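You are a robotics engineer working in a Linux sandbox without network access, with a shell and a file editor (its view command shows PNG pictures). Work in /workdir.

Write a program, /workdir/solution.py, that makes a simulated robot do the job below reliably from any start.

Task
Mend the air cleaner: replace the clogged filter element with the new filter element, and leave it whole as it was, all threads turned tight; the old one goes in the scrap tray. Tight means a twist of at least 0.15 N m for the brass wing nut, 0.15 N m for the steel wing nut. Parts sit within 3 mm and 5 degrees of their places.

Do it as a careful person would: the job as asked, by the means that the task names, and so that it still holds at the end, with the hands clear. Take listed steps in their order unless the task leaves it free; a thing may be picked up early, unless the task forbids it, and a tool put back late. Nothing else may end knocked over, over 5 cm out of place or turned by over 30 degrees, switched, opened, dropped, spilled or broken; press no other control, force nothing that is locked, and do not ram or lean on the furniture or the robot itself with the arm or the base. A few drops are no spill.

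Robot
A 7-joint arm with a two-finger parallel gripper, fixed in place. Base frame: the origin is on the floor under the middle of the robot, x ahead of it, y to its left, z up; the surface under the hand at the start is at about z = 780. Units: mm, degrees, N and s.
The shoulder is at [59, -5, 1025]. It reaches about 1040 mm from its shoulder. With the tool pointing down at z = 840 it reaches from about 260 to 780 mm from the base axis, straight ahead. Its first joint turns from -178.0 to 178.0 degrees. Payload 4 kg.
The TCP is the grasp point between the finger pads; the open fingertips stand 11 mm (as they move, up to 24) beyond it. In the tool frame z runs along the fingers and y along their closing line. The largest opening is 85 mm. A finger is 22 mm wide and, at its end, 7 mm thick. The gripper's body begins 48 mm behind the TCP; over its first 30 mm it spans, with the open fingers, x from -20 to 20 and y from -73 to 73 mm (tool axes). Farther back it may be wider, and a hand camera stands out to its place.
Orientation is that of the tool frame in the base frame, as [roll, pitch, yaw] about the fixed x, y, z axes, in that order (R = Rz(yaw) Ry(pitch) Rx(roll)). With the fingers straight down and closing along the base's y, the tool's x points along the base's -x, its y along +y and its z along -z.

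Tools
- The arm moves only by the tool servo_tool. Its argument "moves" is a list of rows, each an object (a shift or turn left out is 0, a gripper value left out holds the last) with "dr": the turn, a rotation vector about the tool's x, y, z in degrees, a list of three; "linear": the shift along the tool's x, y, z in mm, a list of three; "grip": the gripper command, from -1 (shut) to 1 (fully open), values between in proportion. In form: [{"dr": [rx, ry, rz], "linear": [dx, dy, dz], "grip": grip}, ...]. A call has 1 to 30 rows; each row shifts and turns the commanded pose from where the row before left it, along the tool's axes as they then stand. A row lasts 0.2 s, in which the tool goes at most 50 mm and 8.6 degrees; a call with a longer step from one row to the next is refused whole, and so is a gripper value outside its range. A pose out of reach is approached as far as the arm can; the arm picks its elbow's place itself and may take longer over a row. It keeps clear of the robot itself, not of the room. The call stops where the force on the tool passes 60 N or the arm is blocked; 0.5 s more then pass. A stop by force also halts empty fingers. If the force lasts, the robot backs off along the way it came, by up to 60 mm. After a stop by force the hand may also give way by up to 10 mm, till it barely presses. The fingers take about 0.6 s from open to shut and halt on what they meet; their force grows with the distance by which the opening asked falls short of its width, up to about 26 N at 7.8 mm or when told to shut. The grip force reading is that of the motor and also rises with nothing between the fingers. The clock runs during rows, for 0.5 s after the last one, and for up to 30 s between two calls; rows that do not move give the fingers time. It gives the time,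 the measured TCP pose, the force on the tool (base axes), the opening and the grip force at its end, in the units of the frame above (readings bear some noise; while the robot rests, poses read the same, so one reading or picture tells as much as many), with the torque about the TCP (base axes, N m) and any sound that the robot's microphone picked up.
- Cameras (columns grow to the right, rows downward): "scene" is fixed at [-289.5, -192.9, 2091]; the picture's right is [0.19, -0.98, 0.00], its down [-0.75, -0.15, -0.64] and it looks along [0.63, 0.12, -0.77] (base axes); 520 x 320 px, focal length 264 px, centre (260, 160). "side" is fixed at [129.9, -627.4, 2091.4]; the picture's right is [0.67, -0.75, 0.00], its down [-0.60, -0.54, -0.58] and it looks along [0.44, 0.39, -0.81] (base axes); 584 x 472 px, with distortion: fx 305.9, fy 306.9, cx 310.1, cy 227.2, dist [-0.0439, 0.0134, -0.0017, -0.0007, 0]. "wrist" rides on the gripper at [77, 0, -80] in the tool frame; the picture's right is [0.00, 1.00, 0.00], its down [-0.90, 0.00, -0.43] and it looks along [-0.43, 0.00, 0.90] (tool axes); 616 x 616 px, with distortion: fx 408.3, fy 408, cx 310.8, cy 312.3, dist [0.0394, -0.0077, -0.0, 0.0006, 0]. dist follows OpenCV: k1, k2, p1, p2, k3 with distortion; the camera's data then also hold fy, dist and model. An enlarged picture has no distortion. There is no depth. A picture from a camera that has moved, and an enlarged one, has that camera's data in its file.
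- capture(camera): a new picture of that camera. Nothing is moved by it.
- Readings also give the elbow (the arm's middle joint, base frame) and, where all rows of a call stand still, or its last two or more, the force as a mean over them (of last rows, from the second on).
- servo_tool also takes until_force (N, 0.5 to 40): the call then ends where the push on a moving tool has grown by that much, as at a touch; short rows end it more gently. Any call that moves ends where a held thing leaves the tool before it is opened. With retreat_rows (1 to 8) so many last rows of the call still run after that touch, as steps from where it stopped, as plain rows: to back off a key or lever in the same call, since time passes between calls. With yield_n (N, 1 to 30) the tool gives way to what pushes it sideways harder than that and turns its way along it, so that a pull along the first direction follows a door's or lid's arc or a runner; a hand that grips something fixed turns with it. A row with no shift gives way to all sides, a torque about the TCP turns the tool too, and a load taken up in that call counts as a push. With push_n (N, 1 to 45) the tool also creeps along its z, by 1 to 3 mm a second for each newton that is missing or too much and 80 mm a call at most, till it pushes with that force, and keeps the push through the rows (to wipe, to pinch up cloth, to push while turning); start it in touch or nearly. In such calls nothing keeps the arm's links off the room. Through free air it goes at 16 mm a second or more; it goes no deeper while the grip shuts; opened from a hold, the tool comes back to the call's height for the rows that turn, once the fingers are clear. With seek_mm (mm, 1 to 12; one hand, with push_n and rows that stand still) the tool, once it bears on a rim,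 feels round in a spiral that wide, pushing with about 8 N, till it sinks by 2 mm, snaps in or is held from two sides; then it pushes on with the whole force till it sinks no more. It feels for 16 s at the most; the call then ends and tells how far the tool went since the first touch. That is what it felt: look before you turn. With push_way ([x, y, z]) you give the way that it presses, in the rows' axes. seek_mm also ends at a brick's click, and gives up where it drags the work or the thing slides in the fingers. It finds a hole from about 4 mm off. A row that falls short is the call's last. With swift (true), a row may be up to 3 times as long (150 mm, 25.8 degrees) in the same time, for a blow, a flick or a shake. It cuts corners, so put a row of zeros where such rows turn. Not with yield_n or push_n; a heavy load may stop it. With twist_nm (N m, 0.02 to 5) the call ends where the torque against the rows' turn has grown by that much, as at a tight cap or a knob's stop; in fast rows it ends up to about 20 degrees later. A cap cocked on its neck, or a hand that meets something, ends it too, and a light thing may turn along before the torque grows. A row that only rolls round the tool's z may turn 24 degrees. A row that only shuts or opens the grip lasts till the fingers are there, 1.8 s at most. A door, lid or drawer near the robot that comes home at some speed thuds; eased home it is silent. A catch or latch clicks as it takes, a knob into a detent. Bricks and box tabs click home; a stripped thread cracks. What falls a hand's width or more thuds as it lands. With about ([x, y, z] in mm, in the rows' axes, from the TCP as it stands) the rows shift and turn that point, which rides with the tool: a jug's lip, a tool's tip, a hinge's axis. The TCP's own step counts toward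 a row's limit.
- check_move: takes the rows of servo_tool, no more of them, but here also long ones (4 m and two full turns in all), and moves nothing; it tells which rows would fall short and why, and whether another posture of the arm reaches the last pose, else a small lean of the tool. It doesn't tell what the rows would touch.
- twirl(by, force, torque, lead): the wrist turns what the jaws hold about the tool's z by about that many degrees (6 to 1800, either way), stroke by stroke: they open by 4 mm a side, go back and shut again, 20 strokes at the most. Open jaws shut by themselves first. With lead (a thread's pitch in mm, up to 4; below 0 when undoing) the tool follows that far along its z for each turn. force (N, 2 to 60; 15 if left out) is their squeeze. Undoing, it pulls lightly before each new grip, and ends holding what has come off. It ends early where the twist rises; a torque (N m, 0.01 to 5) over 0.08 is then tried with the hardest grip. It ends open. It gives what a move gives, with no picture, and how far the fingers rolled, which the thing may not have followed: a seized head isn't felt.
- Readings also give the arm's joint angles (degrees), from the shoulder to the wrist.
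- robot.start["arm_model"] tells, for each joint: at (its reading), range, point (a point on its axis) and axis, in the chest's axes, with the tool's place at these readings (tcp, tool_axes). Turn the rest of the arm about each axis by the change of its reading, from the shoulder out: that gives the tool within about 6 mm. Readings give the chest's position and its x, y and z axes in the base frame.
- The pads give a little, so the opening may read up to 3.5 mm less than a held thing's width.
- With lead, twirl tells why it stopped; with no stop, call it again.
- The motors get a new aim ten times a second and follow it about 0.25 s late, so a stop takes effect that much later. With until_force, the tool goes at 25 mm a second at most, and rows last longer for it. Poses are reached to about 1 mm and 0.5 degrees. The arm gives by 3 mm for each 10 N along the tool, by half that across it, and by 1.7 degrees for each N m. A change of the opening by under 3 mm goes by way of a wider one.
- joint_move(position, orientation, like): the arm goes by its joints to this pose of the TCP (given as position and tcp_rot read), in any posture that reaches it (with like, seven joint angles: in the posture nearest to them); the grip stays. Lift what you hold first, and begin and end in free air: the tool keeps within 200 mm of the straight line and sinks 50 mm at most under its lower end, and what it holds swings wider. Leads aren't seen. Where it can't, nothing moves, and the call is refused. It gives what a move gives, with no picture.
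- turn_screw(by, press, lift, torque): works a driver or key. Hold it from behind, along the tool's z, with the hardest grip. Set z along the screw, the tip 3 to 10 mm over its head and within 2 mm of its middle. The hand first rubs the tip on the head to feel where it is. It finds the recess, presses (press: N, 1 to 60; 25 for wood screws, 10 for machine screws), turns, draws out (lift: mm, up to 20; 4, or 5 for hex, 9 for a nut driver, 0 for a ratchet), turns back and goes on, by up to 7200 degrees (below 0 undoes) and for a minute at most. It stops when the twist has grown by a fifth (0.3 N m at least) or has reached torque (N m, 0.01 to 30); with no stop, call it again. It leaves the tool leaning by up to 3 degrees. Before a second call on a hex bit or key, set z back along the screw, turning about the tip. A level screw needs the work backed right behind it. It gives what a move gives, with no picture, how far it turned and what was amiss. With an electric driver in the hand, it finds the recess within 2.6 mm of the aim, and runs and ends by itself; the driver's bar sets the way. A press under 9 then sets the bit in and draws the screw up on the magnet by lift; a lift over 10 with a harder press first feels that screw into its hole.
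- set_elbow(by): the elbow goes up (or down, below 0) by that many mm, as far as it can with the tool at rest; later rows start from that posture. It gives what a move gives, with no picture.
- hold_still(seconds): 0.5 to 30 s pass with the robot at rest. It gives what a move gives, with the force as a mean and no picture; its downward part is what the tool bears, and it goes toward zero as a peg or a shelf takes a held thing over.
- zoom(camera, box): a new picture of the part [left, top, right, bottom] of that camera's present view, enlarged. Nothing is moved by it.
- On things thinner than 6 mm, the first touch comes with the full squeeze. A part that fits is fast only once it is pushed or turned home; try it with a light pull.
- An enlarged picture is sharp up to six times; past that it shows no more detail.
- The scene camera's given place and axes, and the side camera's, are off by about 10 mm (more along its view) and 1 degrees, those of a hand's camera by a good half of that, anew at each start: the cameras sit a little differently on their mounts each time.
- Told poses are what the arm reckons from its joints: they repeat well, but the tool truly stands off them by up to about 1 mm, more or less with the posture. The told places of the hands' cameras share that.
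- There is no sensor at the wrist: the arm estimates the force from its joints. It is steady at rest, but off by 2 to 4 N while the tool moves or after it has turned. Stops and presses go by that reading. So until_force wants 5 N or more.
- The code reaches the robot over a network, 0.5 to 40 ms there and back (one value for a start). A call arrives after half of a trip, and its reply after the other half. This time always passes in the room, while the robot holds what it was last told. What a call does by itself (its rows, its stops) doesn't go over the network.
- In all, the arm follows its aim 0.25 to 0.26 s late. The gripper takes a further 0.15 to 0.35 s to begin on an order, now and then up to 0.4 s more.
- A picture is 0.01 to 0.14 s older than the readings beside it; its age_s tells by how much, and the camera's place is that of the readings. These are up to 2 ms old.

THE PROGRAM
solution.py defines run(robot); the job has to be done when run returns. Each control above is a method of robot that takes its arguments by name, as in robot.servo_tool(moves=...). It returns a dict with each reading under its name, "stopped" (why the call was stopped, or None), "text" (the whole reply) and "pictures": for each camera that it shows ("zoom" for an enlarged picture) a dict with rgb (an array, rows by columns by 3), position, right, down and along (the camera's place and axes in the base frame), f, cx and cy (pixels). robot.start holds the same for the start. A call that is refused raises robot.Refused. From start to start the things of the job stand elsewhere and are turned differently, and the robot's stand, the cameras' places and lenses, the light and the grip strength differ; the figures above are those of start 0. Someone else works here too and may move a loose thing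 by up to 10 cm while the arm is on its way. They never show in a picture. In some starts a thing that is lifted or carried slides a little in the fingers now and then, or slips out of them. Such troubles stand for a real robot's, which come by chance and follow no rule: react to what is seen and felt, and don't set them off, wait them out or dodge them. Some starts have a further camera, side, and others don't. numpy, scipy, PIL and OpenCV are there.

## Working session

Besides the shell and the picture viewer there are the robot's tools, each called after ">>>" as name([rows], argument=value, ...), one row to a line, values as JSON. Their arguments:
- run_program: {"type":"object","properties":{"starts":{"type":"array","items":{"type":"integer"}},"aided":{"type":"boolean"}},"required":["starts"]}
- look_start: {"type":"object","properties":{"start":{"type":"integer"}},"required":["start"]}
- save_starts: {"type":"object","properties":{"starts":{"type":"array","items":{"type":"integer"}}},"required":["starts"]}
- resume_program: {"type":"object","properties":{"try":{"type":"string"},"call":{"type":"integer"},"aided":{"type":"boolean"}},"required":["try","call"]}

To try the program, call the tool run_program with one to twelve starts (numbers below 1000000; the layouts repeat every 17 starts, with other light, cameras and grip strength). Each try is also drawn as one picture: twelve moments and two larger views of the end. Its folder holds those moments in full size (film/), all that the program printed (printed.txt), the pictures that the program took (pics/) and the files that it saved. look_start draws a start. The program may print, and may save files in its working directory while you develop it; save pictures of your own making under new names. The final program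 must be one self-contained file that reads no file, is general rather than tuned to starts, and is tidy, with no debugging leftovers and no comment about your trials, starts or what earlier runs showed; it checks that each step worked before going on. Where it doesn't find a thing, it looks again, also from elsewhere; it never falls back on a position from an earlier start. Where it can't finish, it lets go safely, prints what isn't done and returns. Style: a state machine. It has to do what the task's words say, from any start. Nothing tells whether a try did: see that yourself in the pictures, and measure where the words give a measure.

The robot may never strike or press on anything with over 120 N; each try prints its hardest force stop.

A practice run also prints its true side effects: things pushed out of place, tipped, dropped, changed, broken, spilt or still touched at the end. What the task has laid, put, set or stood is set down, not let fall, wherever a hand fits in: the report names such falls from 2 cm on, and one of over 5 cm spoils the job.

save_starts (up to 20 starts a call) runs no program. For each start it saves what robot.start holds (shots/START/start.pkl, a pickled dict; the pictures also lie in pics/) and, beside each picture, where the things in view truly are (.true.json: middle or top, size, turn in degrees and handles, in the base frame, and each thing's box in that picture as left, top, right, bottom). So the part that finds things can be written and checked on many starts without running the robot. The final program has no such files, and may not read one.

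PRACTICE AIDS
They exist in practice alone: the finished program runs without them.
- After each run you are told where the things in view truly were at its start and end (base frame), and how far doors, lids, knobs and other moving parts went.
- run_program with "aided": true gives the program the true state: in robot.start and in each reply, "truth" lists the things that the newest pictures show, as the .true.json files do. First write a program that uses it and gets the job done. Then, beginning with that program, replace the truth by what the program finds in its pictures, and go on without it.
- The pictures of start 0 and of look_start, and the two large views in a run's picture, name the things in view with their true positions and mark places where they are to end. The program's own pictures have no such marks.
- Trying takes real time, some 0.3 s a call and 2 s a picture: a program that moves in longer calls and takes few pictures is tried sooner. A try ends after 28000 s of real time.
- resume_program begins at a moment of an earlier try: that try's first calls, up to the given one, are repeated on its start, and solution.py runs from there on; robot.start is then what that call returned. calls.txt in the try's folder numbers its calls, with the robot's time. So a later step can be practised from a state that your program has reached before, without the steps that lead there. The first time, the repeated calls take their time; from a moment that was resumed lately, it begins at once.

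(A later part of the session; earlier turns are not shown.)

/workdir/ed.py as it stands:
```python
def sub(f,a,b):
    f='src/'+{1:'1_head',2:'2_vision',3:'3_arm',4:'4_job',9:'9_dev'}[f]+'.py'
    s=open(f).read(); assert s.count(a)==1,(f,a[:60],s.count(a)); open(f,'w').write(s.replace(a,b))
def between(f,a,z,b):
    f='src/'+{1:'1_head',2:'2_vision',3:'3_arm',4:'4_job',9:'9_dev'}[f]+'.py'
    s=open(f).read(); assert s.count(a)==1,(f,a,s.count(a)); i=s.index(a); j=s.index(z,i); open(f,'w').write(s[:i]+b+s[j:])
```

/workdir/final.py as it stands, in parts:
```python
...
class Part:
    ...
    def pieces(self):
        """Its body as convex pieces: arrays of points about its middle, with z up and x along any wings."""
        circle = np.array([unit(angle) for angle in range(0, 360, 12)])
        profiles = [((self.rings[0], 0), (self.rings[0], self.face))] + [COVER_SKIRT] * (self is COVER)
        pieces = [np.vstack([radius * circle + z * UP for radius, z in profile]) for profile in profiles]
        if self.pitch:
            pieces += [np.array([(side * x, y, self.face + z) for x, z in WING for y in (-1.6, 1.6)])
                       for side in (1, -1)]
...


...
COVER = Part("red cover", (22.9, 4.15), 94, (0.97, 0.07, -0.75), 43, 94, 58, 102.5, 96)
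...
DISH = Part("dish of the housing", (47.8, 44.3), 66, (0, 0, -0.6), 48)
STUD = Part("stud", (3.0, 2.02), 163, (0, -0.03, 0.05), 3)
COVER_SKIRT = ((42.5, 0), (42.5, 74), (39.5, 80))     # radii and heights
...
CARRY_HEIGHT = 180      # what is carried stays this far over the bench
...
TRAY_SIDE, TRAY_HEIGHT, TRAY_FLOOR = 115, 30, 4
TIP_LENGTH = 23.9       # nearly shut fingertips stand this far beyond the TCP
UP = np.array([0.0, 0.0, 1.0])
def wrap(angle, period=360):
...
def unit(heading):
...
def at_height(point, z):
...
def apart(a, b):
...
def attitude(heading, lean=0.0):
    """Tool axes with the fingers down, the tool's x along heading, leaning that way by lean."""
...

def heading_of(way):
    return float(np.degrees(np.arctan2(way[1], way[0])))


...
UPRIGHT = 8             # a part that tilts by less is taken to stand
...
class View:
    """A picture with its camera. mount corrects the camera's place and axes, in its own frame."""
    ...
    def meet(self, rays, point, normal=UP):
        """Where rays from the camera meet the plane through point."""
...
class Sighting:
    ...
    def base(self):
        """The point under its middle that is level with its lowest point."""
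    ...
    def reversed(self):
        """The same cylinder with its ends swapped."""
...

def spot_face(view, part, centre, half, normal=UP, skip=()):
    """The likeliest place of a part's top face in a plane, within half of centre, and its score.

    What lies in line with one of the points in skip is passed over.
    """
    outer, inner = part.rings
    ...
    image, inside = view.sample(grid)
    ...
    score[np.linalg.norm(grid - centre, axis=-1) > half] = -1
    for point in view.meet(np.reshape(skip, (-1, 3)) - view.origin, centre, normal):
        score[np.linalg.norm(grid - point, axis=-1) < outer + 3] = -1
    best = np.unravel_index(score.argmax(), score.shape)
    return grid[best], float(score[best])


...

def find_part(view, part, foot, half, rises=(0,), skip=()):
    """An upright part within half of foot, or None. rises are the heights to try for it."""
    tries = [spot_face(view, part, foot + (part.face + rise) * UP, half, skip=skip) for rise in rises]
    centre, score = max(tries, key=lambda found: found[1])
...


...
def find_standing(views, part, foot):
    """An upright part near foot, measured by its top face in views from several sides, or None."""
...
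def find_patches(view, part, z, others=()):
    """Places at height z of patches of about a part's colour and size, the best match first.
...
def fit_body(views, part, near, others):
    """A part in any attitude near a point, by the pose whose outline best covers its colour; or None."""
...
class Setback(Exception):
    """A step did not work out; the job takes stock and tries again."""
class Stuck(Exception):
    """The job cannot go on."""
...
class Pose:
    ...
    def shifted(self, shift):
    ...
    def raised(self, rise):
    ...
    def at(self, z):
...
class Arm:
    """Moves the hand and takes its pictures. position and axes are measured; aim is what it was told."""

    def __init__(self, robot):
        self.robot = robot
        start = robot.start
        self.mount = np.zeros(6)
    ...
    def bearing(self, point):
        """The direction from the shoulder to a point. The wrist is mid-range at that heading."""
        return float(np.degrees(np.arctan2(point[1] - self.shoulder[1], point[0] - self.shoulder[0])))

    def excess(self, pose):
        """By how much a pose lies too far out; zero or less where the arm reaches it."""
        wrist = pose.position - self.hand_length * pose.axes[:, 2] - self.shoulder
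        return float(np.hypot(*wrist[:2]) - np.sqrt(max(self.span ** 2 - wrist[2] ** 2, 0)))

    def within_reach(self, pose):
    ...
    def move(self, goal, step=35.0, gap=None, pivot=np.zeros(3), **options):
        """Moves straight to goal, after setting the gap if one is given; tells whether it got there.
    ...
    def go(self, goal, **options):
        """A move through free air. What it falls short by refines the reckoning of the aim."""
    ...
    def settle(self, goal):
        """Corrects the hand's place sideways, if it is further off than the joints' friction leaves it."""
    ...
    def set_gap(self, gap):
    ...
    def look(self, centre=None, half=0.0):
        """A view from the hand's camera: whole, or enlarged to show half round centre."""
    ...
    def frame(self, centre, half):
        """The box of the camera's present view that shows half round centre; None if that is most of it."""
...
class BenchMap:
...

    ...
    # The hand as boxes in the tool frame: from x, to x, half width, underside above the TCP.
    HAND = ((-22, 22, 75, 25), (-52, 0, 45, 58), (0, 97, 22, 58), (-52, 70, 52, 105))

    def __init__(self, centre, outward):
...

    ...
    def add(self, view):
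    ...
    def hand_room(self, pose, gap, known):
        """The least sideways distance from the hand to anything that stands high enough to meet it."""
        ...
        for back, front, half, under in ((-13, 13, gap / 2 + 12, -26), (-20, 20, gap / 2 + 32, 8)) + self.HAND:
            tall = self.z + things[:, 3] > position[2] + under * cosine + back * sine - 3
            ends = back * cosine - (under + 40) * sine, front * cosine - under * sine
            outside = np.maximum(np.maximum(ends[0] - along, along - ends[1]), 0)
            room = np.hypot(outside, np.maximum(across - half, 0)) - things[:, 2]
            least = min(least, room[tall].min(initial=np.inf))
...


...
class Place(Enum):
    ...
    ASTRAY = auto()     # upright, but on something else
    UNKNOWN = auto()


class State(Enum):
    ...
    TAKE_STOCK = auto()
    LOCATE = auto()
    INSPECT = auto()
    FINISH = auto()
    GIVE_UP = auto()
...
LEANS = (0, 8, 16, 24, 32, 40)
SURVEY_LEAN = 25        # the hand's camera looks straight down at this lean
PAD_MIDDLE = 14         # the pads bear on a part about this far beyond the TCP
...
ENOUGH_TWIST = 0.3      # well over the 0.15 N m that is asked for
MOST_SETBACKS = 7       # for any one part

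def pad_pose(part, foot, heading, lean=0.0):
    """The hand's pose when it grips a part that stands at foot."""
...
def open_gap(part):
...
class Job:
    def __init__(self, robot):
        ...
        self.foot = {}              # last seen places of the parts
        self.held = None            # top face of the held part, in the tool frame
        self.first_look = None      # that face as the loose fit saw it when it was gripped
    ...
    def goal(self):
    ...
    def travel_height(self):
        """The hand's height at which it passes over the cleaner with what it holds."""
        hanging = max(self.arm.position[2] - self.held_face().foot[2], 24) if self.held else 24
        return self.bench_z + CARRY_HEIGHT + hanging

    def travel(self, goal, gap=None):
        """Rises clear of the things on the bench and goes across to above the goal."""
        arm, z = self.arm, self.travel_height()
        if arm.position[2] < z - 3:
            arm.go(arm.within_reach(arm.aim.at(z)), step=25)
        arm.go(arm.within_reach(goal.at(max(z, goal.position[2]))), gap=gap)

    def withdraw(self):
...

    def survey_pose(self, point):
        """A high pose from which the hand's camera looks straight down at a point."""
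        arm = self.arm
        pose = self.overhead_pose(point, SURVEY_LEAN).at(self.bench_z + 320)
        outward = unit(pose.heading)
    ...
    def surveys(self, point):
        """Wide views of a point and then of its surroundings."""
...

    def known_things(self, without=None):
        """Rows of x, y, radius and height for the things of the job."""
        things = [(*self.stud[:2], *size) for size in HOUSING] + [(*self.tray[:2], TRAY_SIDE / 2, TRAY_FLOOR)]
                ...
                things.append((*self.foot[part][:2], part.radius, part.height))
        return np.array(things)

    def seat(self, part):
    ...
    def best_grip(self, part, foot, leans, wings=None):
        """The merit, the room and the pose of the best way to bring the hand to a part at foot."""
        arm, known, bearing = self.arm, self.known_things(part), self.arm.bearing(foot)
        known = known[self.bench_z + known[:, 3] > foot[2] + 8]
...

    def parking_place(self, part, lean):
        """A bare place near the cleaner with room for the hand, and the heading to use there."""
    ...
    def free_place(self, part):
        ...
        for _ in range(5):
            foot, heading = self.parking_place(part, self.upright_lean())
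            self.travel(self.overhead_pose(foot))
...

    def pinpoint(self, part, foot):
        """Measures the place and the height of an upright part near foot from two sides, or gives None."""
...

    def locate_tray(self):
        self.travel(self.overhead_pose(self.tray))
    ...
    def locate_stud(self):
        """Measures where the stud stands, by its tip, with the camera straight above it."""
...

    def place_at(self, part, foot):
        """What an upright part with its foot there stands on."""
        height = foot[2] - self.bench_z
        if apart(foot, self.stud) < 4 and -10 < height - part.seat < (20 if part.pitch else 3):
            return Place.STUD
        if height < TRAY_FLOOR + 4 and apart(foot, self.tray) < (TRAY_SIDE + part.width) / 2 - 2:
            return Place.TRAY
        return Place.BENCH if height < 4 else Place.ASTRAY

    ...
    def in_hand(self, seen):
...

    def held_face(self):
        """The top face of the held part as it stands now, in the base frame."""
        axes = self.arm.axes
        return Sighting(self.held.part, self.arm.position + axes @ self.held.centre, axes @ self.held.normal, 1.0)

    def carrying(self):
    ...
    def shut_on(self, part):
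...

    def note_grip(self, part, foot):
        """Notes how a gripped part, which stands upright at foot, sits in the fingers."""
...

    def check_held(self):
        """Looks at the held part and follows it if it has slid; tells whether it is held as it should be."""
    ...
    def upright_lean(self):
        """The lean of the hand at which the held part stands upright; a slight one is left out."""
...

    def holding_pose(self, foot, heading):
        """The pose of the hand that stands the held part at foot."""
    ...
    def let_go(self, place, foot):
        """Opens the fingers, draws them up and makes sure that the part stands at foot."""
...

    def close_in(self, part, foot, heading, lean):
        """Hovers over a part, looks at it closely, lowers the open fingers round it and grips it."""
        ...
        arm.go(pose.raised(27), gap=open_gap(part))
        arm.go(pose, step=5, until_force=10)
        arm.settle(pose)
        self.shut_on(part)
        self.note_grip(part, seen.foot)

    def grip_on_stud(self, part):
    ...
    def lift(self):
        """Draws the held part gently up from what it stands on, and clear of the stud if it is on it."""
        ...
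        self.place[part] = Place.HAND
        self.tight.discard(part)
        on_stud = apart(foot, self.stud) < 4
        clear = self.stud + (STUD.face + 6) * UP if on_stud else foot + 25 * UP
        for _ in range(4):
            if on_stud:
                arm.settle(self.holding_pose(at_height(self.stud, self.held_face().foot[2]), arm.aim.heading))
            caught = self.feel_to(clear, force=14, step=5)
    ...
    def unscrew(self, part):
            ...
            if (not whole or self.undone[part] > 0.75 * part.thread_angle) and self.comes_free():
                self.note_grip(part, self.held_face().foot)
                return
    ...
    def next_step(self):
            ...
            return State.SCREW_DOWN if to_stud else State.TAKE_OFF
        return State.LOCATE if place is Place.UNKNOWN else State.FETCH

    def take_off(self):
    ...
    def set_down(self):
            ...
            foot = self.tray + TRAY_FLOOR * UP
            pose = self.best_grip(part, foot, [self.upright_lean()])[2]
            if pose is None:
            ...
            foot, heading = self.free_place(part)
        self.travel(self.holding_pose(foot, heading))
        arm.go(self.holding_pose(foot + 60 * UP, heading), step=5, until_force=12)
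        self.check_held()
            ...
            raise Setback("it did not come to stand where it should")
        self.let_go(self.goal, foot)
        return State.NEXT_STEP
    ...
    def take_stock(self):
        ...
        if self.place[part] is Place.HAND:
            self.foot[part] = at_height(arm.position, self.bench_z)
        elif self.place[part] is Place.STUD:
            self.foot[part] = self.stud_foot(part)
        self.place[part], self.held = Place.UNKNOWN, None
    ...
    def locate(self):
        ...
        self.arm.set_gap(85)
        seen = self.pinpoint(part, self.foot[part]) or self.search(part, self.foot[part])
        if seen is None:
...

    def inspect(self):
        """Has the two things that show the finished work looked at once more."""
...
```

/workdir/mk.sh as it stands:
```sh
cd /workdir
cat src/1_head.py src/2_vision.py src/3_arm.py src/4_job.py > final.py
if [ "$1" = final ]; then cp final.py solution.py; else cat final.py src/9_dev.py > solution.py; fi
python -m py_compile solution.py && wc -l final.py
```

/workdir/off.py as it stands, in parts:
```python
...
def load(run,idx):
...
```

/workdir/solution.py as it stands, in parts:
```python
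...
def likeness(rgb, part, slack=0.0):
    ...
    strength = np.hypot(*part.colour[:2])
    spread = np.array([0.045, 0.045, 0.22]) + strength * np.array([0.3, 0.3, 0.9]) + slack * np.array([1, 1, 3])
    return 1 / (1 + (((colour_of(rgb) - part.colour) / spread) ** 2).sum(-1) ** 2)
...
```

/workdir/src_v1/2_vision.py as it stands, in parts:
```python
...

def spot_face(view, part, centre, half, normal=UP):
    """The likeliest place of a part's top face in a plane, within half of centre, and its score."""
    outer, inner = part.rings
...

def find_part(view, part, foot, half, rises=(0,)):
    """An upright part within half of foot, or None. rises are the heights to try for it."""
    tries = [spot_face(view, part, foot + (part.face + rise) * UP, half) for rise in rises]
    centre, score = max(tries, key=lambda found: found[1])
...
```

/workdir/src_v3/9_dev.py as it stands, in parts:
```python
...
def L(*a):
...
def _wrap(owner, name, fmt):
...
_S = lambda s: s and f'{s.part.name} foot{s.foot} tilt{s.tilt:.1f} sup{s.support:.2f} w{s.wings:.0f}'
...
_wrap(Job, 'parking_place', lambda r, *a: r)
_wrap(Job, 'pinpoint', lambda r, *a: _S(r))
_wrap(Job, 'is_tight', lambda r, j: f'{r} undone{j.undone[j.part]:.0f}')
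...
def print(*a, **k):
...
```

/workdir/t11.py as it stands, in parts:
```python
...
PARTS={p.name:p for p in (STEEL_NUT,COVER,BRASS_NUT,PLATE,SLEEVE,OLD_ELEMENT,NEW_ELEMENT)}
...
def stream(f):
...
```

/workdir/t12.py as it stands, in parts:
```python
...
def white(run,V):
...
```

View /workdir/v/m.png

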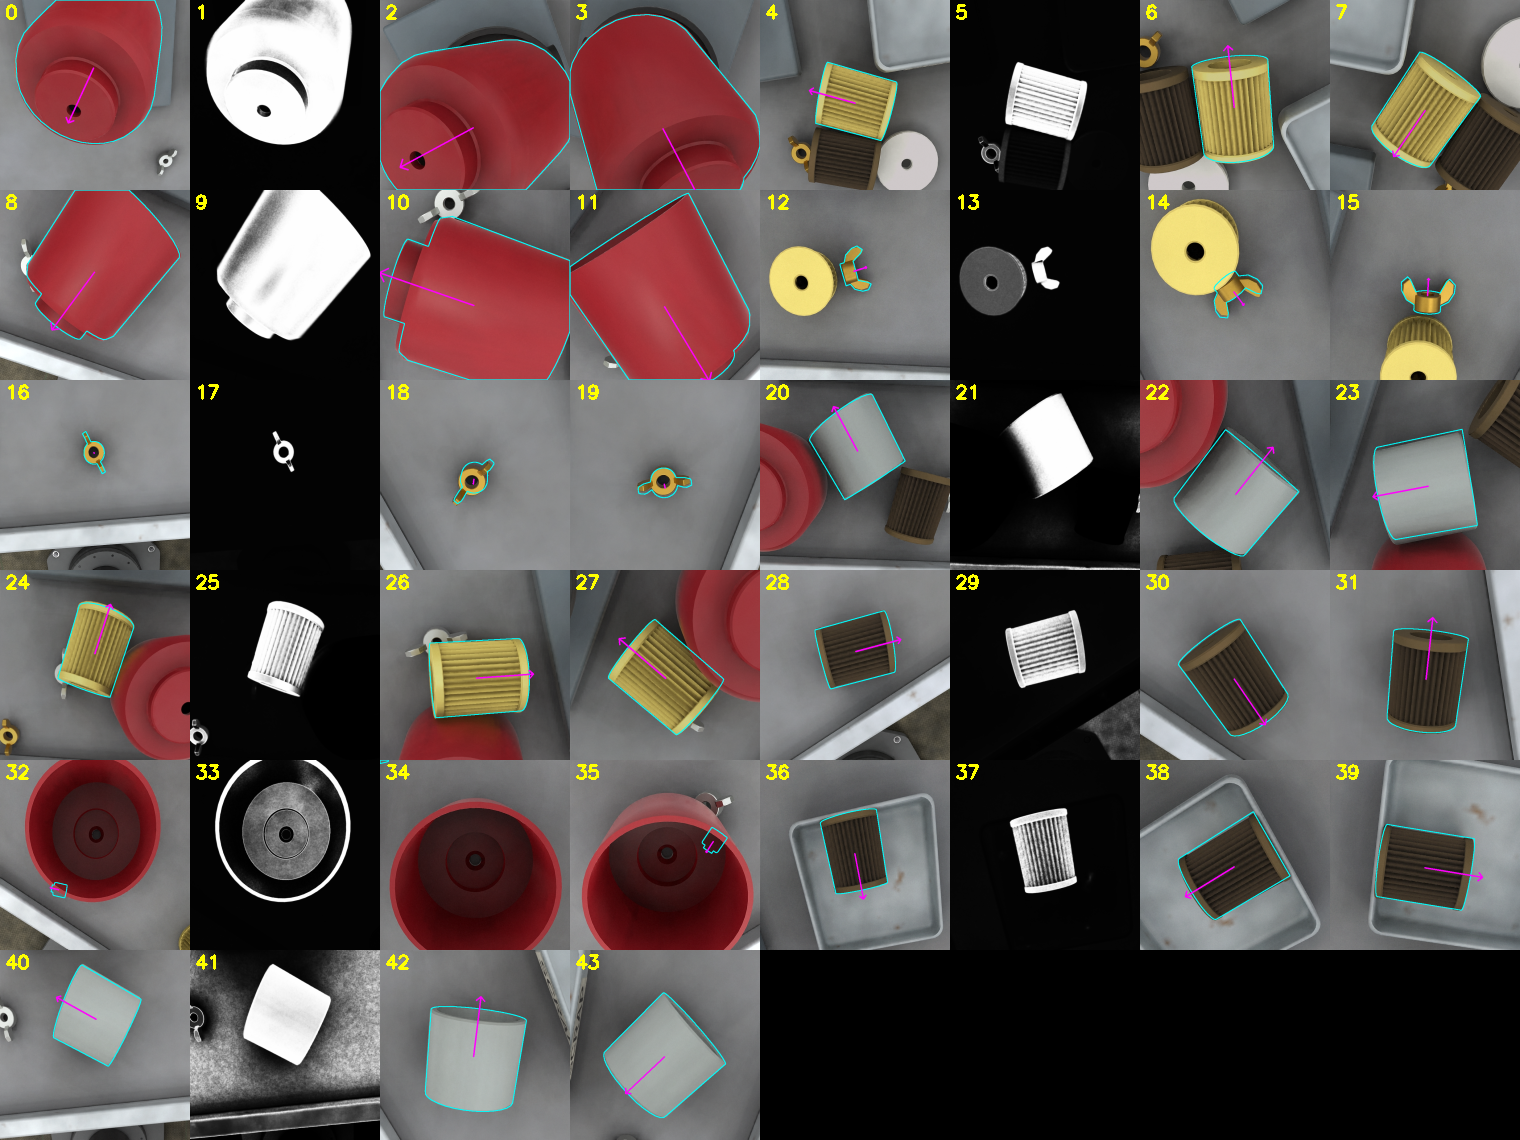

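```bash
cd /workdir && python -c "
import pickle,numpy as np
d=pickle.load(open('shots/0/start.pkl','rb')); m=d['arm_model']; print(m['range'],m['point'],m['tcp'])" && cat > e1.py <<'E'
from ed import *
# ---- head
sub(1,'''        circle = np.array([unit(angle) for angle in range(0, 360, 12)])
        profiles = [((self.rings[0], 0), (self.rings[0], self.face))] + [COVER_SKIRT] * (self is COVER)
        pieces = [np.vstack([radius * circle + z * UP for radius, z in profile]) for profile in profiles]
''','''        pieces = [round_body((self.rings[0], 0), (self.rings[0], self.face))]
        if self is COVER:
            pieces.append(round_body(*COVER_SKIRT))
''')
sub(1,'''def heading_of(way):''','''def round_body(*profile):
    """Points on upright circles, each given by its radius and height."""
    circle = np.array([unit(angle) for angle in range(0, 360, 12)])
    return np.vstack([radius * circle + z * UP for radius, z in profile])


def heading_of(way):''')
# ---- arm
sub(3,'''        return float(np.degrees(np.arctan2(point[1] - self.shoulder[1], point[0] - self.shoulder[0])))
''','''        return heading_of(point - self.shoulder)

    def wrist(self, pose):
        """Where the wrist is at a pose, from the shoulder."""
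        return pose.position - self.hand_length * pose.axes[:, 2] - self.shoulder
''')
sub(3,'''        wrist = pose.position - self.hand_length * pose.axes[:, 2] - self.shoulder
        return float(np.hypot(*wrist[:2]) - np.sqrt(max(self.span ** 2 - wrist[2] ** 2, 0)))
''','''        wrist = self.wrist(pose)
        return float(np.hypot(*wrist[:2]) - np.sqrt(max(self.span ** 2 - wrist[2] ** 2, 0)))

    def can_work_at(self, pose):
        """Whether the arm reaches a pose and a little above it, with the wrist off its stops."""
        turn = abs(wrap(pose.heading - self.bearing(pose.position)))
        return turn < 160 and self.excess(pose.raised(50)) < 0 and np.hypot(*self.wrist(pose)[:2]) > self.FOLDED
''')
sub(3,'''aim is what it was told."""

''','''aim is what it was told."""

    FOLDED = 270    # the wrist stays this far out from the shoulder

''')
sub(3,'''    HAND = ((-22, 22, 75, 25), (-52, 0, 45, 58), (0, 97, 22, 58), (-52, 70, 52, 105))
''','''    HAND = ((-22, 22, 75, 25), (-52, 0, 45, 58), (0, 97, 22, 58), (-52, 70, 52, 105),
            *((-50, 50, 50, under) for under in range(145, 300, 40)))
''')
sub(3,'''            tall = self.z + things[:, 3] > position[2] + under * cosine + back * sine - 3
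            ends = back * cosine - (under + 40) * sine, front * cosine - under * sine
            outside = np.maximum(np.maximum(ends[0] - along, along - ends[1]), 0)
''','''            tall = self.z + things[:, 3] > position[2] + under * cosine + min(back * sine, front * sine) - 3
            ends = [x * cosine - z * sine for x in (back, front) for z in (under, under + 40)]
            outside = np.maximum(np.maximum(min(ends) - along, along - max(ends)), 0)
''')
# ---- job
sub(4,'''    UNKNOWN = auto()

''','''    TOPPLED = auto()
    UNKNOWN = auto()

''')
sub(4,'''    LOCATE = auto()
''','''    LOCATE = auto()
    PICK_UP = auto()
''')
sub(4,'''SURVEY_LEAN = 25 ''','''LEAN_LIMITS = (-25, 55)  # at these leans the camera and the wrist still clear the bench
RIGHTS_ITSELF = 25      # a part that is let go with this tilt comes to stand
SURVEY_LEAN = 25 ''')
sub(4,"MOST_SETBACKS = 7 ","MOST_SETBACKS = 9 ")
sub(4,'''        self.held = None            # top face''','''        self.fallen = set()         # parts that have left the hand without being set down
        self.toppled = None         # the part that was last found toppled
        self.failed_grips = []      # poses at which the fingers did not get hold of it
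        self.held = None            # top face''')
sub(4,'''        hanging = max(self.arm.position[2] - self.held_face().foot[2], 24) if self.held else 24
        return self.bench_z + CARRY_HEIGHT + hanging
''','''        hanging = max(self.arm.position[2] - self.held_face().base[2], self.held.part.hold) if self.held else 0
        return self.bench_z + CARRY_HEIGHT + max(hanging, TIP_LENGTH)
''')
sub(4,'''        arm, z = self.arm, self.travel_height()
        if arm.position[2] < z - 3:
            arm.go(arm.within_reach(arm.aim.at(z)), step=25)
        arm.go(arm.within_reach(goal.at(max(z, goal.position[2]))), gap=gap)
''','''        arm, z, step = self.arm, self.travel_height(), 18 if self.held else 35
        if arm.position[2] < z - 3:
            arm.go(arm.within_reach(arm.aim.at(z)), step=min(step, 25))
        arm.go(arm.within_reach(goal.at(max(z, goal.position[2]))), step=step, gap=gap)
''')
sub(4,'''    def survey_pose(self, point):''','''    def survey_pose(self, point, height=320):''')
sub(4,".at(self.bench_z + 320)",".at(self.bench_z + height)")
sub(4,'''    def known_things(self, without=None):
        """Rows of x, y, radius and height for the things of the job."""''','''    def known_things(self, without=None, over=-np.inf):
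        """Rows of x, y, radius and height for the things of the job that stand well over a level."""''')
sub(4,'''        return np.array(things)
''','''        return np.reshape([thing for thing in things if self.bench_z + thing[3] > over + 8], (-1, 4))
''')
between(4,'''        arm, known, bearing = self.arm, self.known_things(part), self.arm.bearing(foot)''','''    def parking_place''','''        arm, known, bearing = self.arm, self.known_things(part, foot[2]), self.arm.bearing(foot)
        best = (-np.inf, -np.inf, None)
        for heading in bearing + np.arange(-150, 151, 15) if wings is None else (wings, wings + 180):
            for lean in leans:
                pose = pad_pose(part, foot, heading, lean)
                stretch = max(arm.excess(pose.raised(CARRY_HEIGHT)), 0)
                cost = 0.06 * abs(wrap(heading - bearing)) + 0.6 * (lean - leans[0]) + 0.3 * stretch
                if 25 - cost > best[0] and arm.can_work_at(pose):
                    room = self.bench.hand_room(pose, open_gap(part), known)
                    if min(room, 25) - cost > best[0]:
                        best = (min(room, 25) - cost, room, pose)
        return best

    def toppled_grip(self, seen):
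        """The best pose and opening to grip a toppled part: across its axis, or else by its ends."""
        arm, part, tilt, toward = self.arm, seen.part, seen.tilt, heading_of(seen.normal)
        known = self.known_things(part, seen.base[2])
        waist, across = seen.foot + part.waist * seen.normal, 2 * part.radius if part.pitch else part.width
        ways = [(waist, across, toward, -min(lean, tilt), tilt) for lean in (-LEAN_LIMITS[0], 12, 0)]
        ways += [(waist, across, toward + 180, min(lean, tilt), -tilt) for lean in (LEAN_LIMITS[1], 42, 20, 0)]
        if part.height < 70 and abs(tilt - 90) < 30:
            ways += [(seen.middle, part.height, toward + side, 0, 180) for side in (90, -90)]
        grips = []
        for pads, width, heading, lean, righting in ways:
            axes, gap = attitude(heading, lean), width + 14
            lowest = max(seen.base[2] + 1, self.bench_z) + 11 * abs(axes[2, 0]) - 10 * axes[2, 2]
            pose = Pose(at_height(pads, max(pads[2], lowest)) - PAD_MIDDLE * axes[:, 2], heading, lean)
            tilt_left = abs(lean + righting - np.clip(lean + righting, *LEAN_LIMITS))
            failures = sum(apart(pose.position, other.position) < 25 and abs(wrap(heading - other.heading, 180)) < 45
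                           for other in self.failed_grips)
            cost = (0.2 * tilt_left if tilt_left <= RIGHTS_ITSELF else 12) + 20 * failures
            if arm.can_work_at(pose):
                grips.append((min(self.bench.hand_room(pose, gap, known), 8) - cost, pose, gap))
        if not grips:
            raise Stuck(f"the {part.name} lies out of reach")
        return max(grips, key=lambda grip: grip[0])[1:]

''')
sub(4,"self.parking_place(part, self.upright_lean())","self.parking_place(part, self.resting_lean())")
between(4,"    def pinpoint(self","    def locate_tray",'''    def look_aslant(self, point, offset, half):
        """An enlarged view of a point, with the camera that far off the vertical through it."""
        self.travel(self.survey_pose(point + offset, CARRY_HEIGHT + 30))
        return self.arm.look(point, half)

    def lookalikes(self, part):
        """Outlines of the parts of a like colour that stand on the bench or in the tray."""
        return [foot + round_body((other.radius + 2, 0), (other.radius + 2, other.height))
                for other, foot in self.foot.items() if self.place[other] in (Place.BENCH, Place.TRAY)
                and np.linalg.norm(np.subtract(other.colour, part.colour)[:2]) < 0.5]

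    def leads(self, part):
        """Places worth a closer look: where a part was last, and then what wide views suggest."""
        near, others = self.foot[part], self.lookalikes(part)
        yield near
        if apart(near, self.stud) < 120:
            yield self.seat(part)
        for view in self.surveys(at_height(near, self.bench_z)):
            for place in find_patches(view, part, self.bench_z + part.height / 2, others)[:3]:
                yield at_height(place, self.bench_z)
            seen = find_part(view, part, at_height(view.origin, self.bench_z), 340, range(0, 161, 20))
            if seen:
                yield seen.foot

    def examine(self, part, foot):
        """Measures from three sides where a part near foot is and how it stands or lies, or gives None."""
        middle, bearing = foot + part.height / 2 * UP, self.arm.bearing(foot)
        views = [self.look_aslant(middle, offset, part.radius + 45)
                 for offset in (np.zeros(3), 115 * unit(bearing + 110), 115 * unit(bearing - 110))]
        seen = find_standing(views, part, foot)
        if seen is None:
            seen = fit_body(views, part, middle, self.lookalikes(part))
            if seen and part.plain:
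                seen = max(seen, seen.reversed(), key=self.face_score)
        return seen if seen and -10 < seen.base[2] - self.bench_z < CARRY_HEIGHT else None

    def face_score(self, seen):
        """How well the end of a cylinder shows the top face; middling if the camera cannot get to see it."""
        if seen.normal[2] > -0.5:
            view = self.look_aslant(seen.centre, 185 * at_height(seen.normal, 0), seen.part.radius + 15)
            way = view.origin - seen.centre
            if way @ seen.normal > 0.3 * np.linalg.norm(way):
                return spot_face(view, seen.part, seen.centre, 6, seen.normal)[1]
        return 0.52

    def search(self, part):
        tried = []
        for foot in self.leads(part):
            if apart(foot, self.arm.shoulder) < 900 and all(np.linalg.norm(foot - other) > 20 for other in tried):
                tried.append(foot)
                seen = self.examine(part, foot)
                if seen:
                    return seen
        raise Stuck(f"the {part.name} was not found")

''')
sub(4,'''    def place_at(self, part, foot):
        """What an upright part with its foot there stands on."""
        height = foot[2] - self.bench_z
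''','''    def place_of(self, seen):
        """What a part stands on."""
        part, foot, height = seen.part, seen.foot, seen.foot[2] - self.bench_z
        if seen.tilt > UPRIGHT:
            return Place.TOPPLED
''')
sub(4,'''            return Place.TRAY
        return Place.BENCH''','''            return Place.ASTRAY if part in self.fallen else Place.TRAY
        return Place.BENCH''')
sub(4,'''    def held_face(self):
        """The top face of the held part as it stands now, in the base frame."""
        axes = self.arm.axes
        return Sighting(self.held.part, self.arm.position + axes @ self.held.centre, axes @ self.held.normal, 1.0)
''','''    def held_face(self, hand=None):
        """The top face of the held part in the base frame, with the hand at a pose or else where it is."""
        hand, held = hand or self.arm, self.held
        return Sighting(held.part, hand.position + hand.axes @ held.centre, hand.axes @ held.normal, 1.0)
''')
between(4,"    def note_grip(self","    def check_held",'''    def note_grip(self, before):
        """Notes how a part, which was seen just before it was gripped, sits in the fingers."""
        part, across = before.part, self.arm.axes[:, 1]
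        view = self.arm.look(before.centre, part.radius + 12)
        centre = before.centre - across * ((before.middle - self.arm.position) @ across)
        seen = fit_face(view, part, centre, before.normal)
        if seen.support < 0.3 or np.linalg.norm(seen.centre - centre) > 2:
            seen.centre = centre
        self.held = self.in_hand(seen)
        self.first_look = self.in_hand(fit_face(view, part, seen.centre, seen.normal, loose=True))

''')
sub(4,'''    def holding_pose(self, foot, heading):''','''    def resting_lean(self):
        """The lean at which to set the held part down: to stand if the hand can right it, or else to lie."""
        lean = self.upright_lean() if abs(self.held.normal[1]) < 0.7 else 0.0
        if abs(lean - np.clip(lean, *LEAN_LIMITS)) > RIGHTS_ITSELF + 3:
            lean -= 90 * np.sign(lean)
        return float(np.clip(lean, *LEAN_LIMITS))

    def resting_pose(self, base, heading):
        """The pose of the hand that rests the held part on base."""
        pose = Pose(np.zeros(3), heading, self.resting_lean())
        return pose.shifted(base - self.held_face(pose).base)

    def holding_pose(self, foot, heading):''')
sub(4,'''    def close_in(self''','''    def lower_round(self, pose, slack):
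        """Lowers the open fingers to a pose; they may meet something within slack of it."""
        if not self.arm.move(pose, step=5, until_force=10) and self.arm.position[2] > pose.position[2] + slack:
            raise Setback("the fingers do not get down round it")

    def close_in(self''')
sub(4,'''        arm.go(pose, step=5, until_force=10)
        arm.settle(pose)
        self.shut_on(part)
        self.note_grip(part, seen.foot)
''','''        self.lower_round(pose, 4)
        arm.settle(pose.at(arm.aim.position[2]))
        self.shut_on(part)
        self.note_grip(seen)
''')
sub(4,'''        self.tight.discard(part)
        on_stud = apart(foot, self.stud) < 4
        clear = self.stud + (STUD.face + 6) * UP if on_stud else foot + 25 * UP
        for _ in range(4):
            if on_stud:
''','''        self.tight.discard(part)
        self.fallen.discard(part)
        clear = self.stud + (STUD.face + 6) * UP if apart(foot, self.stud) < part.radius else foot + 25 * UP
        for _ in range(4):
            if apart(foot, self.stud) < 4 and self.held_face().tilt < UPRIGHT:
''')
sub(4,"self.note_grip(part, self.held_face().foot)","self.note_grip(self.held_face())")
sub(4,'''        return State.LOCATE if place is Place.UNKNOWN else State.FETCH
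''','''        return {Place.UNKNOWN: State.LOCATE, Place.TOPPLED: State.PICK_UP}.get(place, State.FETCH)
''')
sub(4,"pose = self.best_grip(part, foot, [self.upright_lean()])[2]","pose = self.best_grip(part, foot, [self.resting_lean()])[2]")
between(4,"        self.travel(self.holding_pose(foot, heading))\n        arm.go(self.holding_pose(foot + 60","        self.let_go(self.goal",'''        self.travel(self.resting_pose(foot, heading))
        arm.go(self.resting_pose(foot + 60 * UP, heading), step=5, until_force=12)
        self.check_held()
        touched = (not arm.move(self.resting_pose(foot + 12 * UP, heading), step=5, until_force=10)
                   or not arm.move(self.resting_pose(foot - 12 * UP, heading), step=2, until_force=6))
        if not self.carrying():
            raise Setback("it has left the hand")
        if not touched or self.held_face().base[2] > foot[2] + 20:
            raise Setback("it did not come to rest where it should")
''')
sub(4,'''            self.foot[part] = at_height(arm.position, self.bench_z)
''','''            self.foot[part] = at_height(arm.position, self.bench_z)
            self.fallen.add(part)
''')
between(4,"        seen = self.pinpoint(part, self.foot[part]) or","    def inspect",'''        seen = self.search(part)
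        if self.goal is Place.TRAY:
            self.locate_tray()
        if self.place_of(seen) is Place.ASTRAY:
            with suppress(Stuck):
                self.locate_stud()
        place = self.place[part] = self.place_of(seen)
        floors = {Place.BENCH: self.bench_z, Place.TRAY: self.bench_z + TRAY_FLOOR}
        self.foot[part] = at_height(seen.base, floors.get(place, seen.base[2]))
        if place is Place.TOPPLED:
            self.toppled = seen
        elif place is Place.STUD and part.pitch:
            self.undone[part] = max(seen.foot[2] - self.seat(part)[2], 0) / part.pitch * 360
        return State.NEXT_STEP

    def pick_up(self):
        """Grips and lifts a toppled part, which is then to be stood up on the bench."""
        arm = self.arm
        pose, gap = self.toppled_grip(self.toppled)
        self.failed_grips.append(pose)
        self.travel(pose, gap=gap)
        self.lower_round(pose, 9)
        arm.set_gap(0)
        if arm.gap < gap / 3:
            raise Setback(f"the fingers shut to {arm.gap:.0f} mm")
        self.note_grip(self.toppled)
        self.steps.insert(0, (self.part, Place.BENCH))
        self.lift()
        self.failed_grips.clear()
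        return State.NEXT_STEP

''')
# skip no longer needed
sub(2,'''def spot_face(view, part, centre, half, normal=UP, skip=()):
    """The likeliest place of a part's top face in a plane, within half of centre, and its score.

    What lies in line with one of the points in skip is passed over.
    """''','''def spot_face(view, part, centre, half, normal=UP):
    """The likeliest place of a part's top face in a plane, within half of centre, and its score."""''')
sub(2,'''    for point in view.meet(np.reshape(skip, (-1, 3)) - view.origin, centre, normal):
        score[np.linalg.norm(grid - point, axis=-1) < outer + 3] = -1
''','')
sub(2,"def find_part(view, part, foot, half, rises=(0,), skip=()):","def find_part(view, part, foot, half, rises=(0,)):")
sub(2,"half, skip=skip) for rise","half) for rise")
sub(9,"_wrap(Job, 'pinpoint', lambda r, *a: _S(r))","""_wrap(Job, 'examine', lambda r, j, p, f: f'{f} -> {_S(r)}')
_wrap(Job, 'face_score', lambda r, *a: round(r, 2))
_wrap(Job, 'toppled_grip', lambda r, *a: r)
_wrap(Job, 'place_of', lambda r, *a: r)
_wrap(globals(), 'fit_body', lambda r, *a: r and f'{_S(r)} mid{r.middle} toward{heading_of(r.normal):.0f} base{r.base[2]:.1f}')
_wrap(globals(), 'find_standing', lambda r, *a: _S(r))
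_ff = fit_face
def fit_face(*a, **k):
    r = _ff(*a, **k)
    if k.get('loose'): L('    loose', _S(r))
    return r""")
E
python e1.py; sh mk.sh; cat > t16.py <<'E'
from t12 import *
import final
P2=dict(PARTS,**{DISH.name:DISH,STUD.name:STUD}); out={}
for run in sorted(os.listdir('runs')):
    if run[:3]!='023': continue
    V=views(run); w=white(run,V)
    for n,name,a,k,r,sc in stream(f'runs/{run}/finds.pkl'):
        if r and sc>0.45 and r[1]>.55:
            p=P2[name]; v=view(run,n,V,w)
            s=spot_face(v,p,r[0],3)[1]
            out.setdefault(name,[]).append(s)
            if s<0.5: print(run[9:],n,name[:5],round(sc,2),round(s,2),end='; ')
print()
for k,v in out.items(): print(k,len(v),np.percentile(v,[0,10,50,100]))
# cover leads in the start pictures
bad=0
for f in sorted(glob.glob('shots/*/start.pkl')):
    d=pickle.load(open(f,'rb')); T=json.load(open(glob.glob(f[:-9]+'pics/*scene*.true.json')[0]))
    T=T if isinstance(T,list) else T['things']
    c=[t for t in T if 'cover' in t['name']][0]['centre']
    print(f.split('/')[1],[(n[:2],[int(apart(p,c)) for p in find_patches(View(d['pictures'][n]),COVER,894)][:3]) for n in d['pictures']],end=' ')
E
python t16.py
```

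```text
[[-175.0, 175.0], [-126.0, 126.0], [-175.0, 175.0], [2.0, 145.0], [-175.0, 175.0], [-117.0, 117.0], [-175.0, 175.0]] [[60.0, 0.0, -128.4], [58.7, -5.2, 0.0], [60.8, -12.3, 210.3], [66.8, -7.3, 420.7], [259.5, -80.7, 452.3], [356.2, -120.8, 468.3], [356.6, -120.5, 300.9]] [356.8, -120.4, 158.8]
1612 final.py
1 55 clogg 0.79 0.27; 1 56 clogg 0.81 0.26; 1 56 clogg 0.79 0.25; 1 58 clogg 0.84 0.26; 1 59 clogg 0.82 0.23; 1 63 clogg 0.81 0.21; 11 46 foam  0.54 0.0; 11 49 foam  0.56 0.1; 11 53 foam  0.71 0.12; 2 26 red c 0.48 0.48; 3 60 brass 0.47 0.5; 5 43 foam  0.77 0.08; 5 54 foam  0.76 0.23; 5 59 foam  0.78 0.07; 5 61 foam  0.66 0.0; 5 68 foam  0.53 0.47; 5 70 foam  0.55 0.37; 6 45 foam  0.72 0.15; 8 15 new f 0.47 0.36; 9 29 red c 0.46 0.45; 9 29 red c 0.47 0.43; 9 30 red c 0.56 0.49; 
steel wing nut 90 [0.82 0.87 0.91 0.97]
new filter element 55 [0.36 0.83 0.98 0.99]
red cover 55 [0.43 0.51 0.66 0.96]
brass wing nut 36 [0.5  0.69 0.87 0.92]
retaining plate 29 [0.71 0.73 0.99 0.99]
foam sleeve 29 [0.   0.08 0.85 0.99]
clogged filter element 16 [0.21 0.24 0.57 0.95]
stud 17 [0.76 0.77 0.83 0.9 ]
0 [('sc', [1540, 31, 3645]), ('wr', [5]), ('si', [19, 1429, 2279])] 1 [('sc', [18, 1383]), ('wr', [8]), ('si', [11, 1264])] 10 [('sc', [11, 1320, 2167]), ('wr', [15]), ('si', [20, 1414])] 11 [('sc', [1310, 10]), ('wr', [12]), ('si', [2534, 91])] 12 [('sc', [1479, 47]), ('wr', [5]), ('si', [34, 2113])] 13 [('sc', [9, 1676]), ('wr', [35]), ('si', [9, 1331])] 14 [('sc', [22, 1501]), ('wr', [23]), ('si', [30, 2214])] 15 [('sc', [88, 864]), ('wr', [21]), ('si', [2812, 2886])] 16 [('sc', [1460, 14]), ('wr', [35]), ('si', [19, 2255, 1721])] 2 [('sc', [51, 1364, 3408]), ('wr', [13]), ('si', [1321, 28])] 3 [('sc', [1440, 1]), ('wr', [17]), ('si', [28, 1617])] 4 [('sc', [12, 1451]), ('wr',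 []), ('si', [16, 2256])] 5 [('sc', [57, 1648]), ('wr', [8]), ('si', [1351, 13])] 6 [('sc', [1187, 75]), ('wr', [8]), ('si', [2409, 102])] 7 [('sc', [11, 1430]), ('wr', [7]), ('si', [17, 1352])] 8 [('sc', [23, 1375]), ('wr', [8]), ('si', [8, 1477])] 9 [('sc', [1671, 45]), ('wr', [8]), ('si', [29, 2200])] 
```

```bash
cd /workdir && python - <<'E'
from ed import *
sub(2,"slack * np.array([1, 1, 3])","slack * np.array([1, 1, 2])")
E
cat > x_drop.py <<'E'

_rng = np.random.default_rng()
_armed = [None]
_drops = Counter()
_P = 0.6
def _HOOK(job, n):
    if n in ('SET_DOWN', 'FIT'):
        _armed[0] = job if _rng.random() < _P and _drops[job.part] < 1 and not job.setbacks[job.part] else None
    else:
        _armed[0] = None
    if n == 'GIVE_UP':
        name = job.part.name
        t = [v for k, v in job.robot.T.items() if name in k]
        if t: print('LIES', name, t[0])
def _CALL(s, name, k):
    m = k.get('moves', [])
    if _armed[0] and name == 'servo_tool' and len(k) == 1 and len(m) >= 4 and _rng.random() < 0.6:
        _drops[_armed[0].part] += 1; _armed[0] = None
        i = int(_rng.integers(0, len(m) - 2)); m = [dict(x) for x in m[:i + 3]]; m[i]['grip'] = 1.0
        s._r.servo_tool(moves=m)
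        r = dict(s._r.servo_tool(moves=[{'grip': -1.0}])); r['stopped'] = 'FORCED DROP; x'
        return r
E
sh mk.sh; cat x_drop.py >> solution.py
```

```text
1612 final.py
```

>>> run_program(starts=[1,2,5,7], aided=true)

```text
start 1: the program ran to its end; ended at 327 s after 163 calls; force stops 0; side effects: none; picture: runs/024_start1/film.png
truly, at the start (base frame, mm): new filter element middle [367.0, -221.0, 807.0], turned 120.0 degrees; red cover middle [460.0, -318.0, 885.0], turned -135.0 degrees; steel wing nut middle [460.0, -318.0, 942.0], turned -135.0 degrees; air scrap top [318.0, -445.0, 784.0], turned -135.0 degrees; air cleaner housing middle [460.0, -318.0, 861.0], turned -135.0 degrees; pot of mint middle [691.0, 49.0, 871.0], turned -129.0 degrees
truly, at the end (base frame, mm): new filter element middle [367.0, -221.0, 807.0], turned 120.0 degrees; foam sleeve middle [459.0, -320.0, 864.0], turned -135.0 degrees; white retaining plate middle [459.0, -319.0, 897.0], turned -135.0 degrees; red cover middle [588.0, -74.0, 827.0], turned 108.0 degrees; steel wing nut middle [535.0, -165.0, 790.0], turned -126.0 degrees; air scrap top [318.0, -445.0, 784.0], turned -135.0 degrees; clay plant pot middle [721.0, -438.0, 850.0], turned -135.0 degrees; pot of mint middle [835.0, -95.0, 870.0], turned -159.0 degrees; air cleaner housing middle [460.0, -318.0, 861.0], turned -135.0 degrees; pot of mint middle [691.0, 49.0, 871.0], turned -129.0 degrees; pot of mint middle [976.0, -228.0, 878.0], turned -155.0 degrees; clay plant pot middle [559.0, -601.0, 850.0], turned -135.0 degrees
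Setback with the red cover: a move was FORCED DROP.
Stuck: the red cover was not found.
LIES red cover ([588.0, -74.0], 780.0, 108.0, 180)
Not done: the red cover to the bench.
calls 162 pics 53 cpu 66

start 2: the program ran to its end; ended at 1620 s after 879 calls; force stops 0; side effects: none; picture: runs/024_start2/film.png
truly, at the start (base frame, mm): new filter element middle [665.0, -178.0, 807.0], turned 143.0 degrees; red cover middle [566.0, -283.0, 885.0], turned -135.0 degrees; steel wing nut middle [566.0, -283.0, 942.0], turned -135.0 degrees; air scrap top [424.0, -410.0, 784.0], turned -135.0 degrees
truly, at the end (base frame, mm): new filter element middle [566.0, -283.0, 865.0], turned 135.0 degrees; red cover middle [566.0, -283.0, 885.0], turned -54.0 degrees; steel wing nut middle [566.0, -283.0, 942.0], turned 46.0 degrees; clogged filter element middle [423.0, -408.0, 811.0], turned -154.0 degrees; air scrap top [424.0, -410.0, 784.0], turned -135.0 degrees; air cleaner housing middle [566.0, -283.0, 861.0], turned -135.0 degrees; scrap tray middle [424.0, -410.0, 795.0], turned -135.0 degrees; clay plant pot middle [827.0, -403.0, 850.0], turned -135.0 degrees; clay plant pot middle [665.0, -566.0, 850.0], turned -135.0 degrees
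Setback with the steel wing nut: a move was FORCED DROP.
Setback with the steel wing nut: the fingers shut to 14 mm.
Setback with the steel wing nut: the fingers shut to 17 mm.
Setback with the red cover: a move was FORCED DROP.
Setback with the red cover: a move was stopped in row 3: the held thing left the tool.
Setback with the red cover: a move was stopped in row 6: the held thing left the tool.
Setback with the red cover: the fingers shut to 0 mm.
Setback with the red cover: it does not stand where it was put.
Setback with the brass wing nut: a move was stopped in row 1: the held thing left the tool.
Setback with the new filter element: a move was stopped in row 7: the held thing left the tool.
Setback with the foam sleeve: a move was FORCED DROP.
Setback with the foam sleeve: the fingers shut to 44 mm.
Setback with the retaining plate: a move was FORCED DROP.
Setback with the red cover: it stops 5.7 mm over its seat.
Setback with the steel wing nut: it is not where it was.
Setback with the steel wing nut: a move was stopped in row 7: the held thing left the tool.
Setback with the steel wing nut: the fingers shut to 4 mm.
Setback with the steel wing nut: the fingers shut to 4 mm.
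Done: the new element is in, both nuts are tight and the old element is in the scrap tray.
calls 875 pics 195 cpu 102

start 5: the program ran to its end; ended at 984 s after 567 calls; force stops 0; side effects: air cover on the floor; picture: runs/024_start5/film.png
truly, at the start (base frame, mm): new filter element middle [578.0, -178.0, 807.0], turned -56.0 degrees; red cover middle [495.0, -424.0, 885.0], turned -135.0 degrees; steel wing nut middle [495.0, -424.0, 942.0], turned -135.0 degrees; air scrap top [354.0, -551.0, 784.0], turned -135.0 degrees
truly, at the end (base frame, mm): new filter element middle [495.0, -425.0, 865.0], turned -85.0 degrees; foam sleeve middle [496.0, -425.0, 864.0], turned -139.0 degrees; white retaining plate middle [496.0, -425.0, 897.0], turned -135.0 degrees; red cover middle [555.0, 1632.0, 43.0], turned 111.0 degrees; brass wing nut middle [495.0, -424.0, 912.0], turned 134.0 degrees; steel wing nut middle [437.0, -300.0, 787.0], turned 126.0 degrees; clogged filter element middle [348.0, -545.0, 811.0], turned -152.0 degrees; air scrap top [354.0, -551.0, 784.0], turned -135.0 degrees; air cleaner housing middle [495.0, -424.0, 861.0], turned -135.0 degrees; clay plant pot middle [757.0, -544.0, 850.0], turned -135.0 degrees; pot of mint middle [871.0, -201.0, 870.0], turned -159.0 degrees; pot of mint middle [726.0, -57.0, 871.0], turned -129.0 degrees; clay plant pot middle [594.0, -707.0, 850.0], turned -135.0 degrees; scrap tray middle [354.0, -551.0, 795.0], turned -135.0 degrees
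Setback with the steel wing nut: a move was FORCED DROP.
Setback with the foam sleeve: a move was FORCED DROP.
Setback with the new filter element: a move was FORCED DROP.
Setback with the retaining plate: a move was FORCED DROP.
Setback with the brass wing nut: a move was FORCED DROP.
Setback with the red cover: a move was FORCED DROP.
Stuck: the red cover was not found.
LIES red cover ([555.0, 1632.0], -3.0, 111.0, 91)
Not done: the red cover to the stud.
calls 561 pics 122 cpu 60

start 7: the program ran to its end; ended at 622 s after 278 calls; force stops 0; side effects: none; picture: runs/024_start7/film.png
truly, at the start (base frame, mm): new filter element middle [673.0, -237.0, 807.0], turned 38.0 degrees; red cover middle [495.0, -353.0, 885.0], turned -135.0 degrees; steel wing nut middle [495.0, -353.0, 942.0], turned -135.0 degrees; air scrap top [354.0, -481.0, 784.0], turned -135.0 degrees
truly, at the end (base frame, mm): new filter element middle [673.0, -237.0, 807.0], turned 38.0 degrees; foam sleeve middle [495.0, -353.0, 864.0], turned -136.0 degrees; white retaining plate middle [495.0, -354.0, 897.0], turned -132.0 degrees; red cover middle [333.0, -299.0, 827.0], turned -146.0 degrees; brass wing nut middle [520.0, -191.0, 789.0], turned 158.0 degrees; steel wing nut middle [465.0, -203.0, 790.0], turned 164.0 degrees; air scrap top [354.0, -481.0, 784.0], turned -135.0 degrees; air cleaner housing middle [495.0, -354.0, 861.0], turned -135.0 degrees; pot of mint middle [726.0, 14.0, 871.0], turned -129.0 degrees; pot of mint middle [871.0, -130.0, 870.0], turned -159.0 degrees; scrap tray middle [354.0, -481.0, 795.0], turned -135.0 degrees; clay plant pot middle [757.0, -474.0, 850.0], turned -135.0 degrees
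Setback with the red cover: a move was FORCED DROP.
Setback with the brass wing nut: a move was FORCED DROP.
Setback with the brass wing nut: it did not come to rest where it should.
Setback with the brass wing nut: it did not come to rest where it should.
Setback with the brass wing nut: it did not come to rest where it should.
Setback with the brass wing nut: it did not come to rest where it should.
Setback with the brass wing nut: it did not come to rest where it should.
Setback with the brass wing nut: it did not come to rest where it should.
Setback with the brass wing nut: it did not come to rest where it should.
Setback with the brass wing nut: it did not come to rest where it should.
Setback with the brass wing nut: it did not come to rest where it should.
LIES brass wing nut ([517.0, -190.0], 777.0, 158.0, 89)
Not done: the brass wing nut to the bench.
calls 276 pics 57 cpu 34
```

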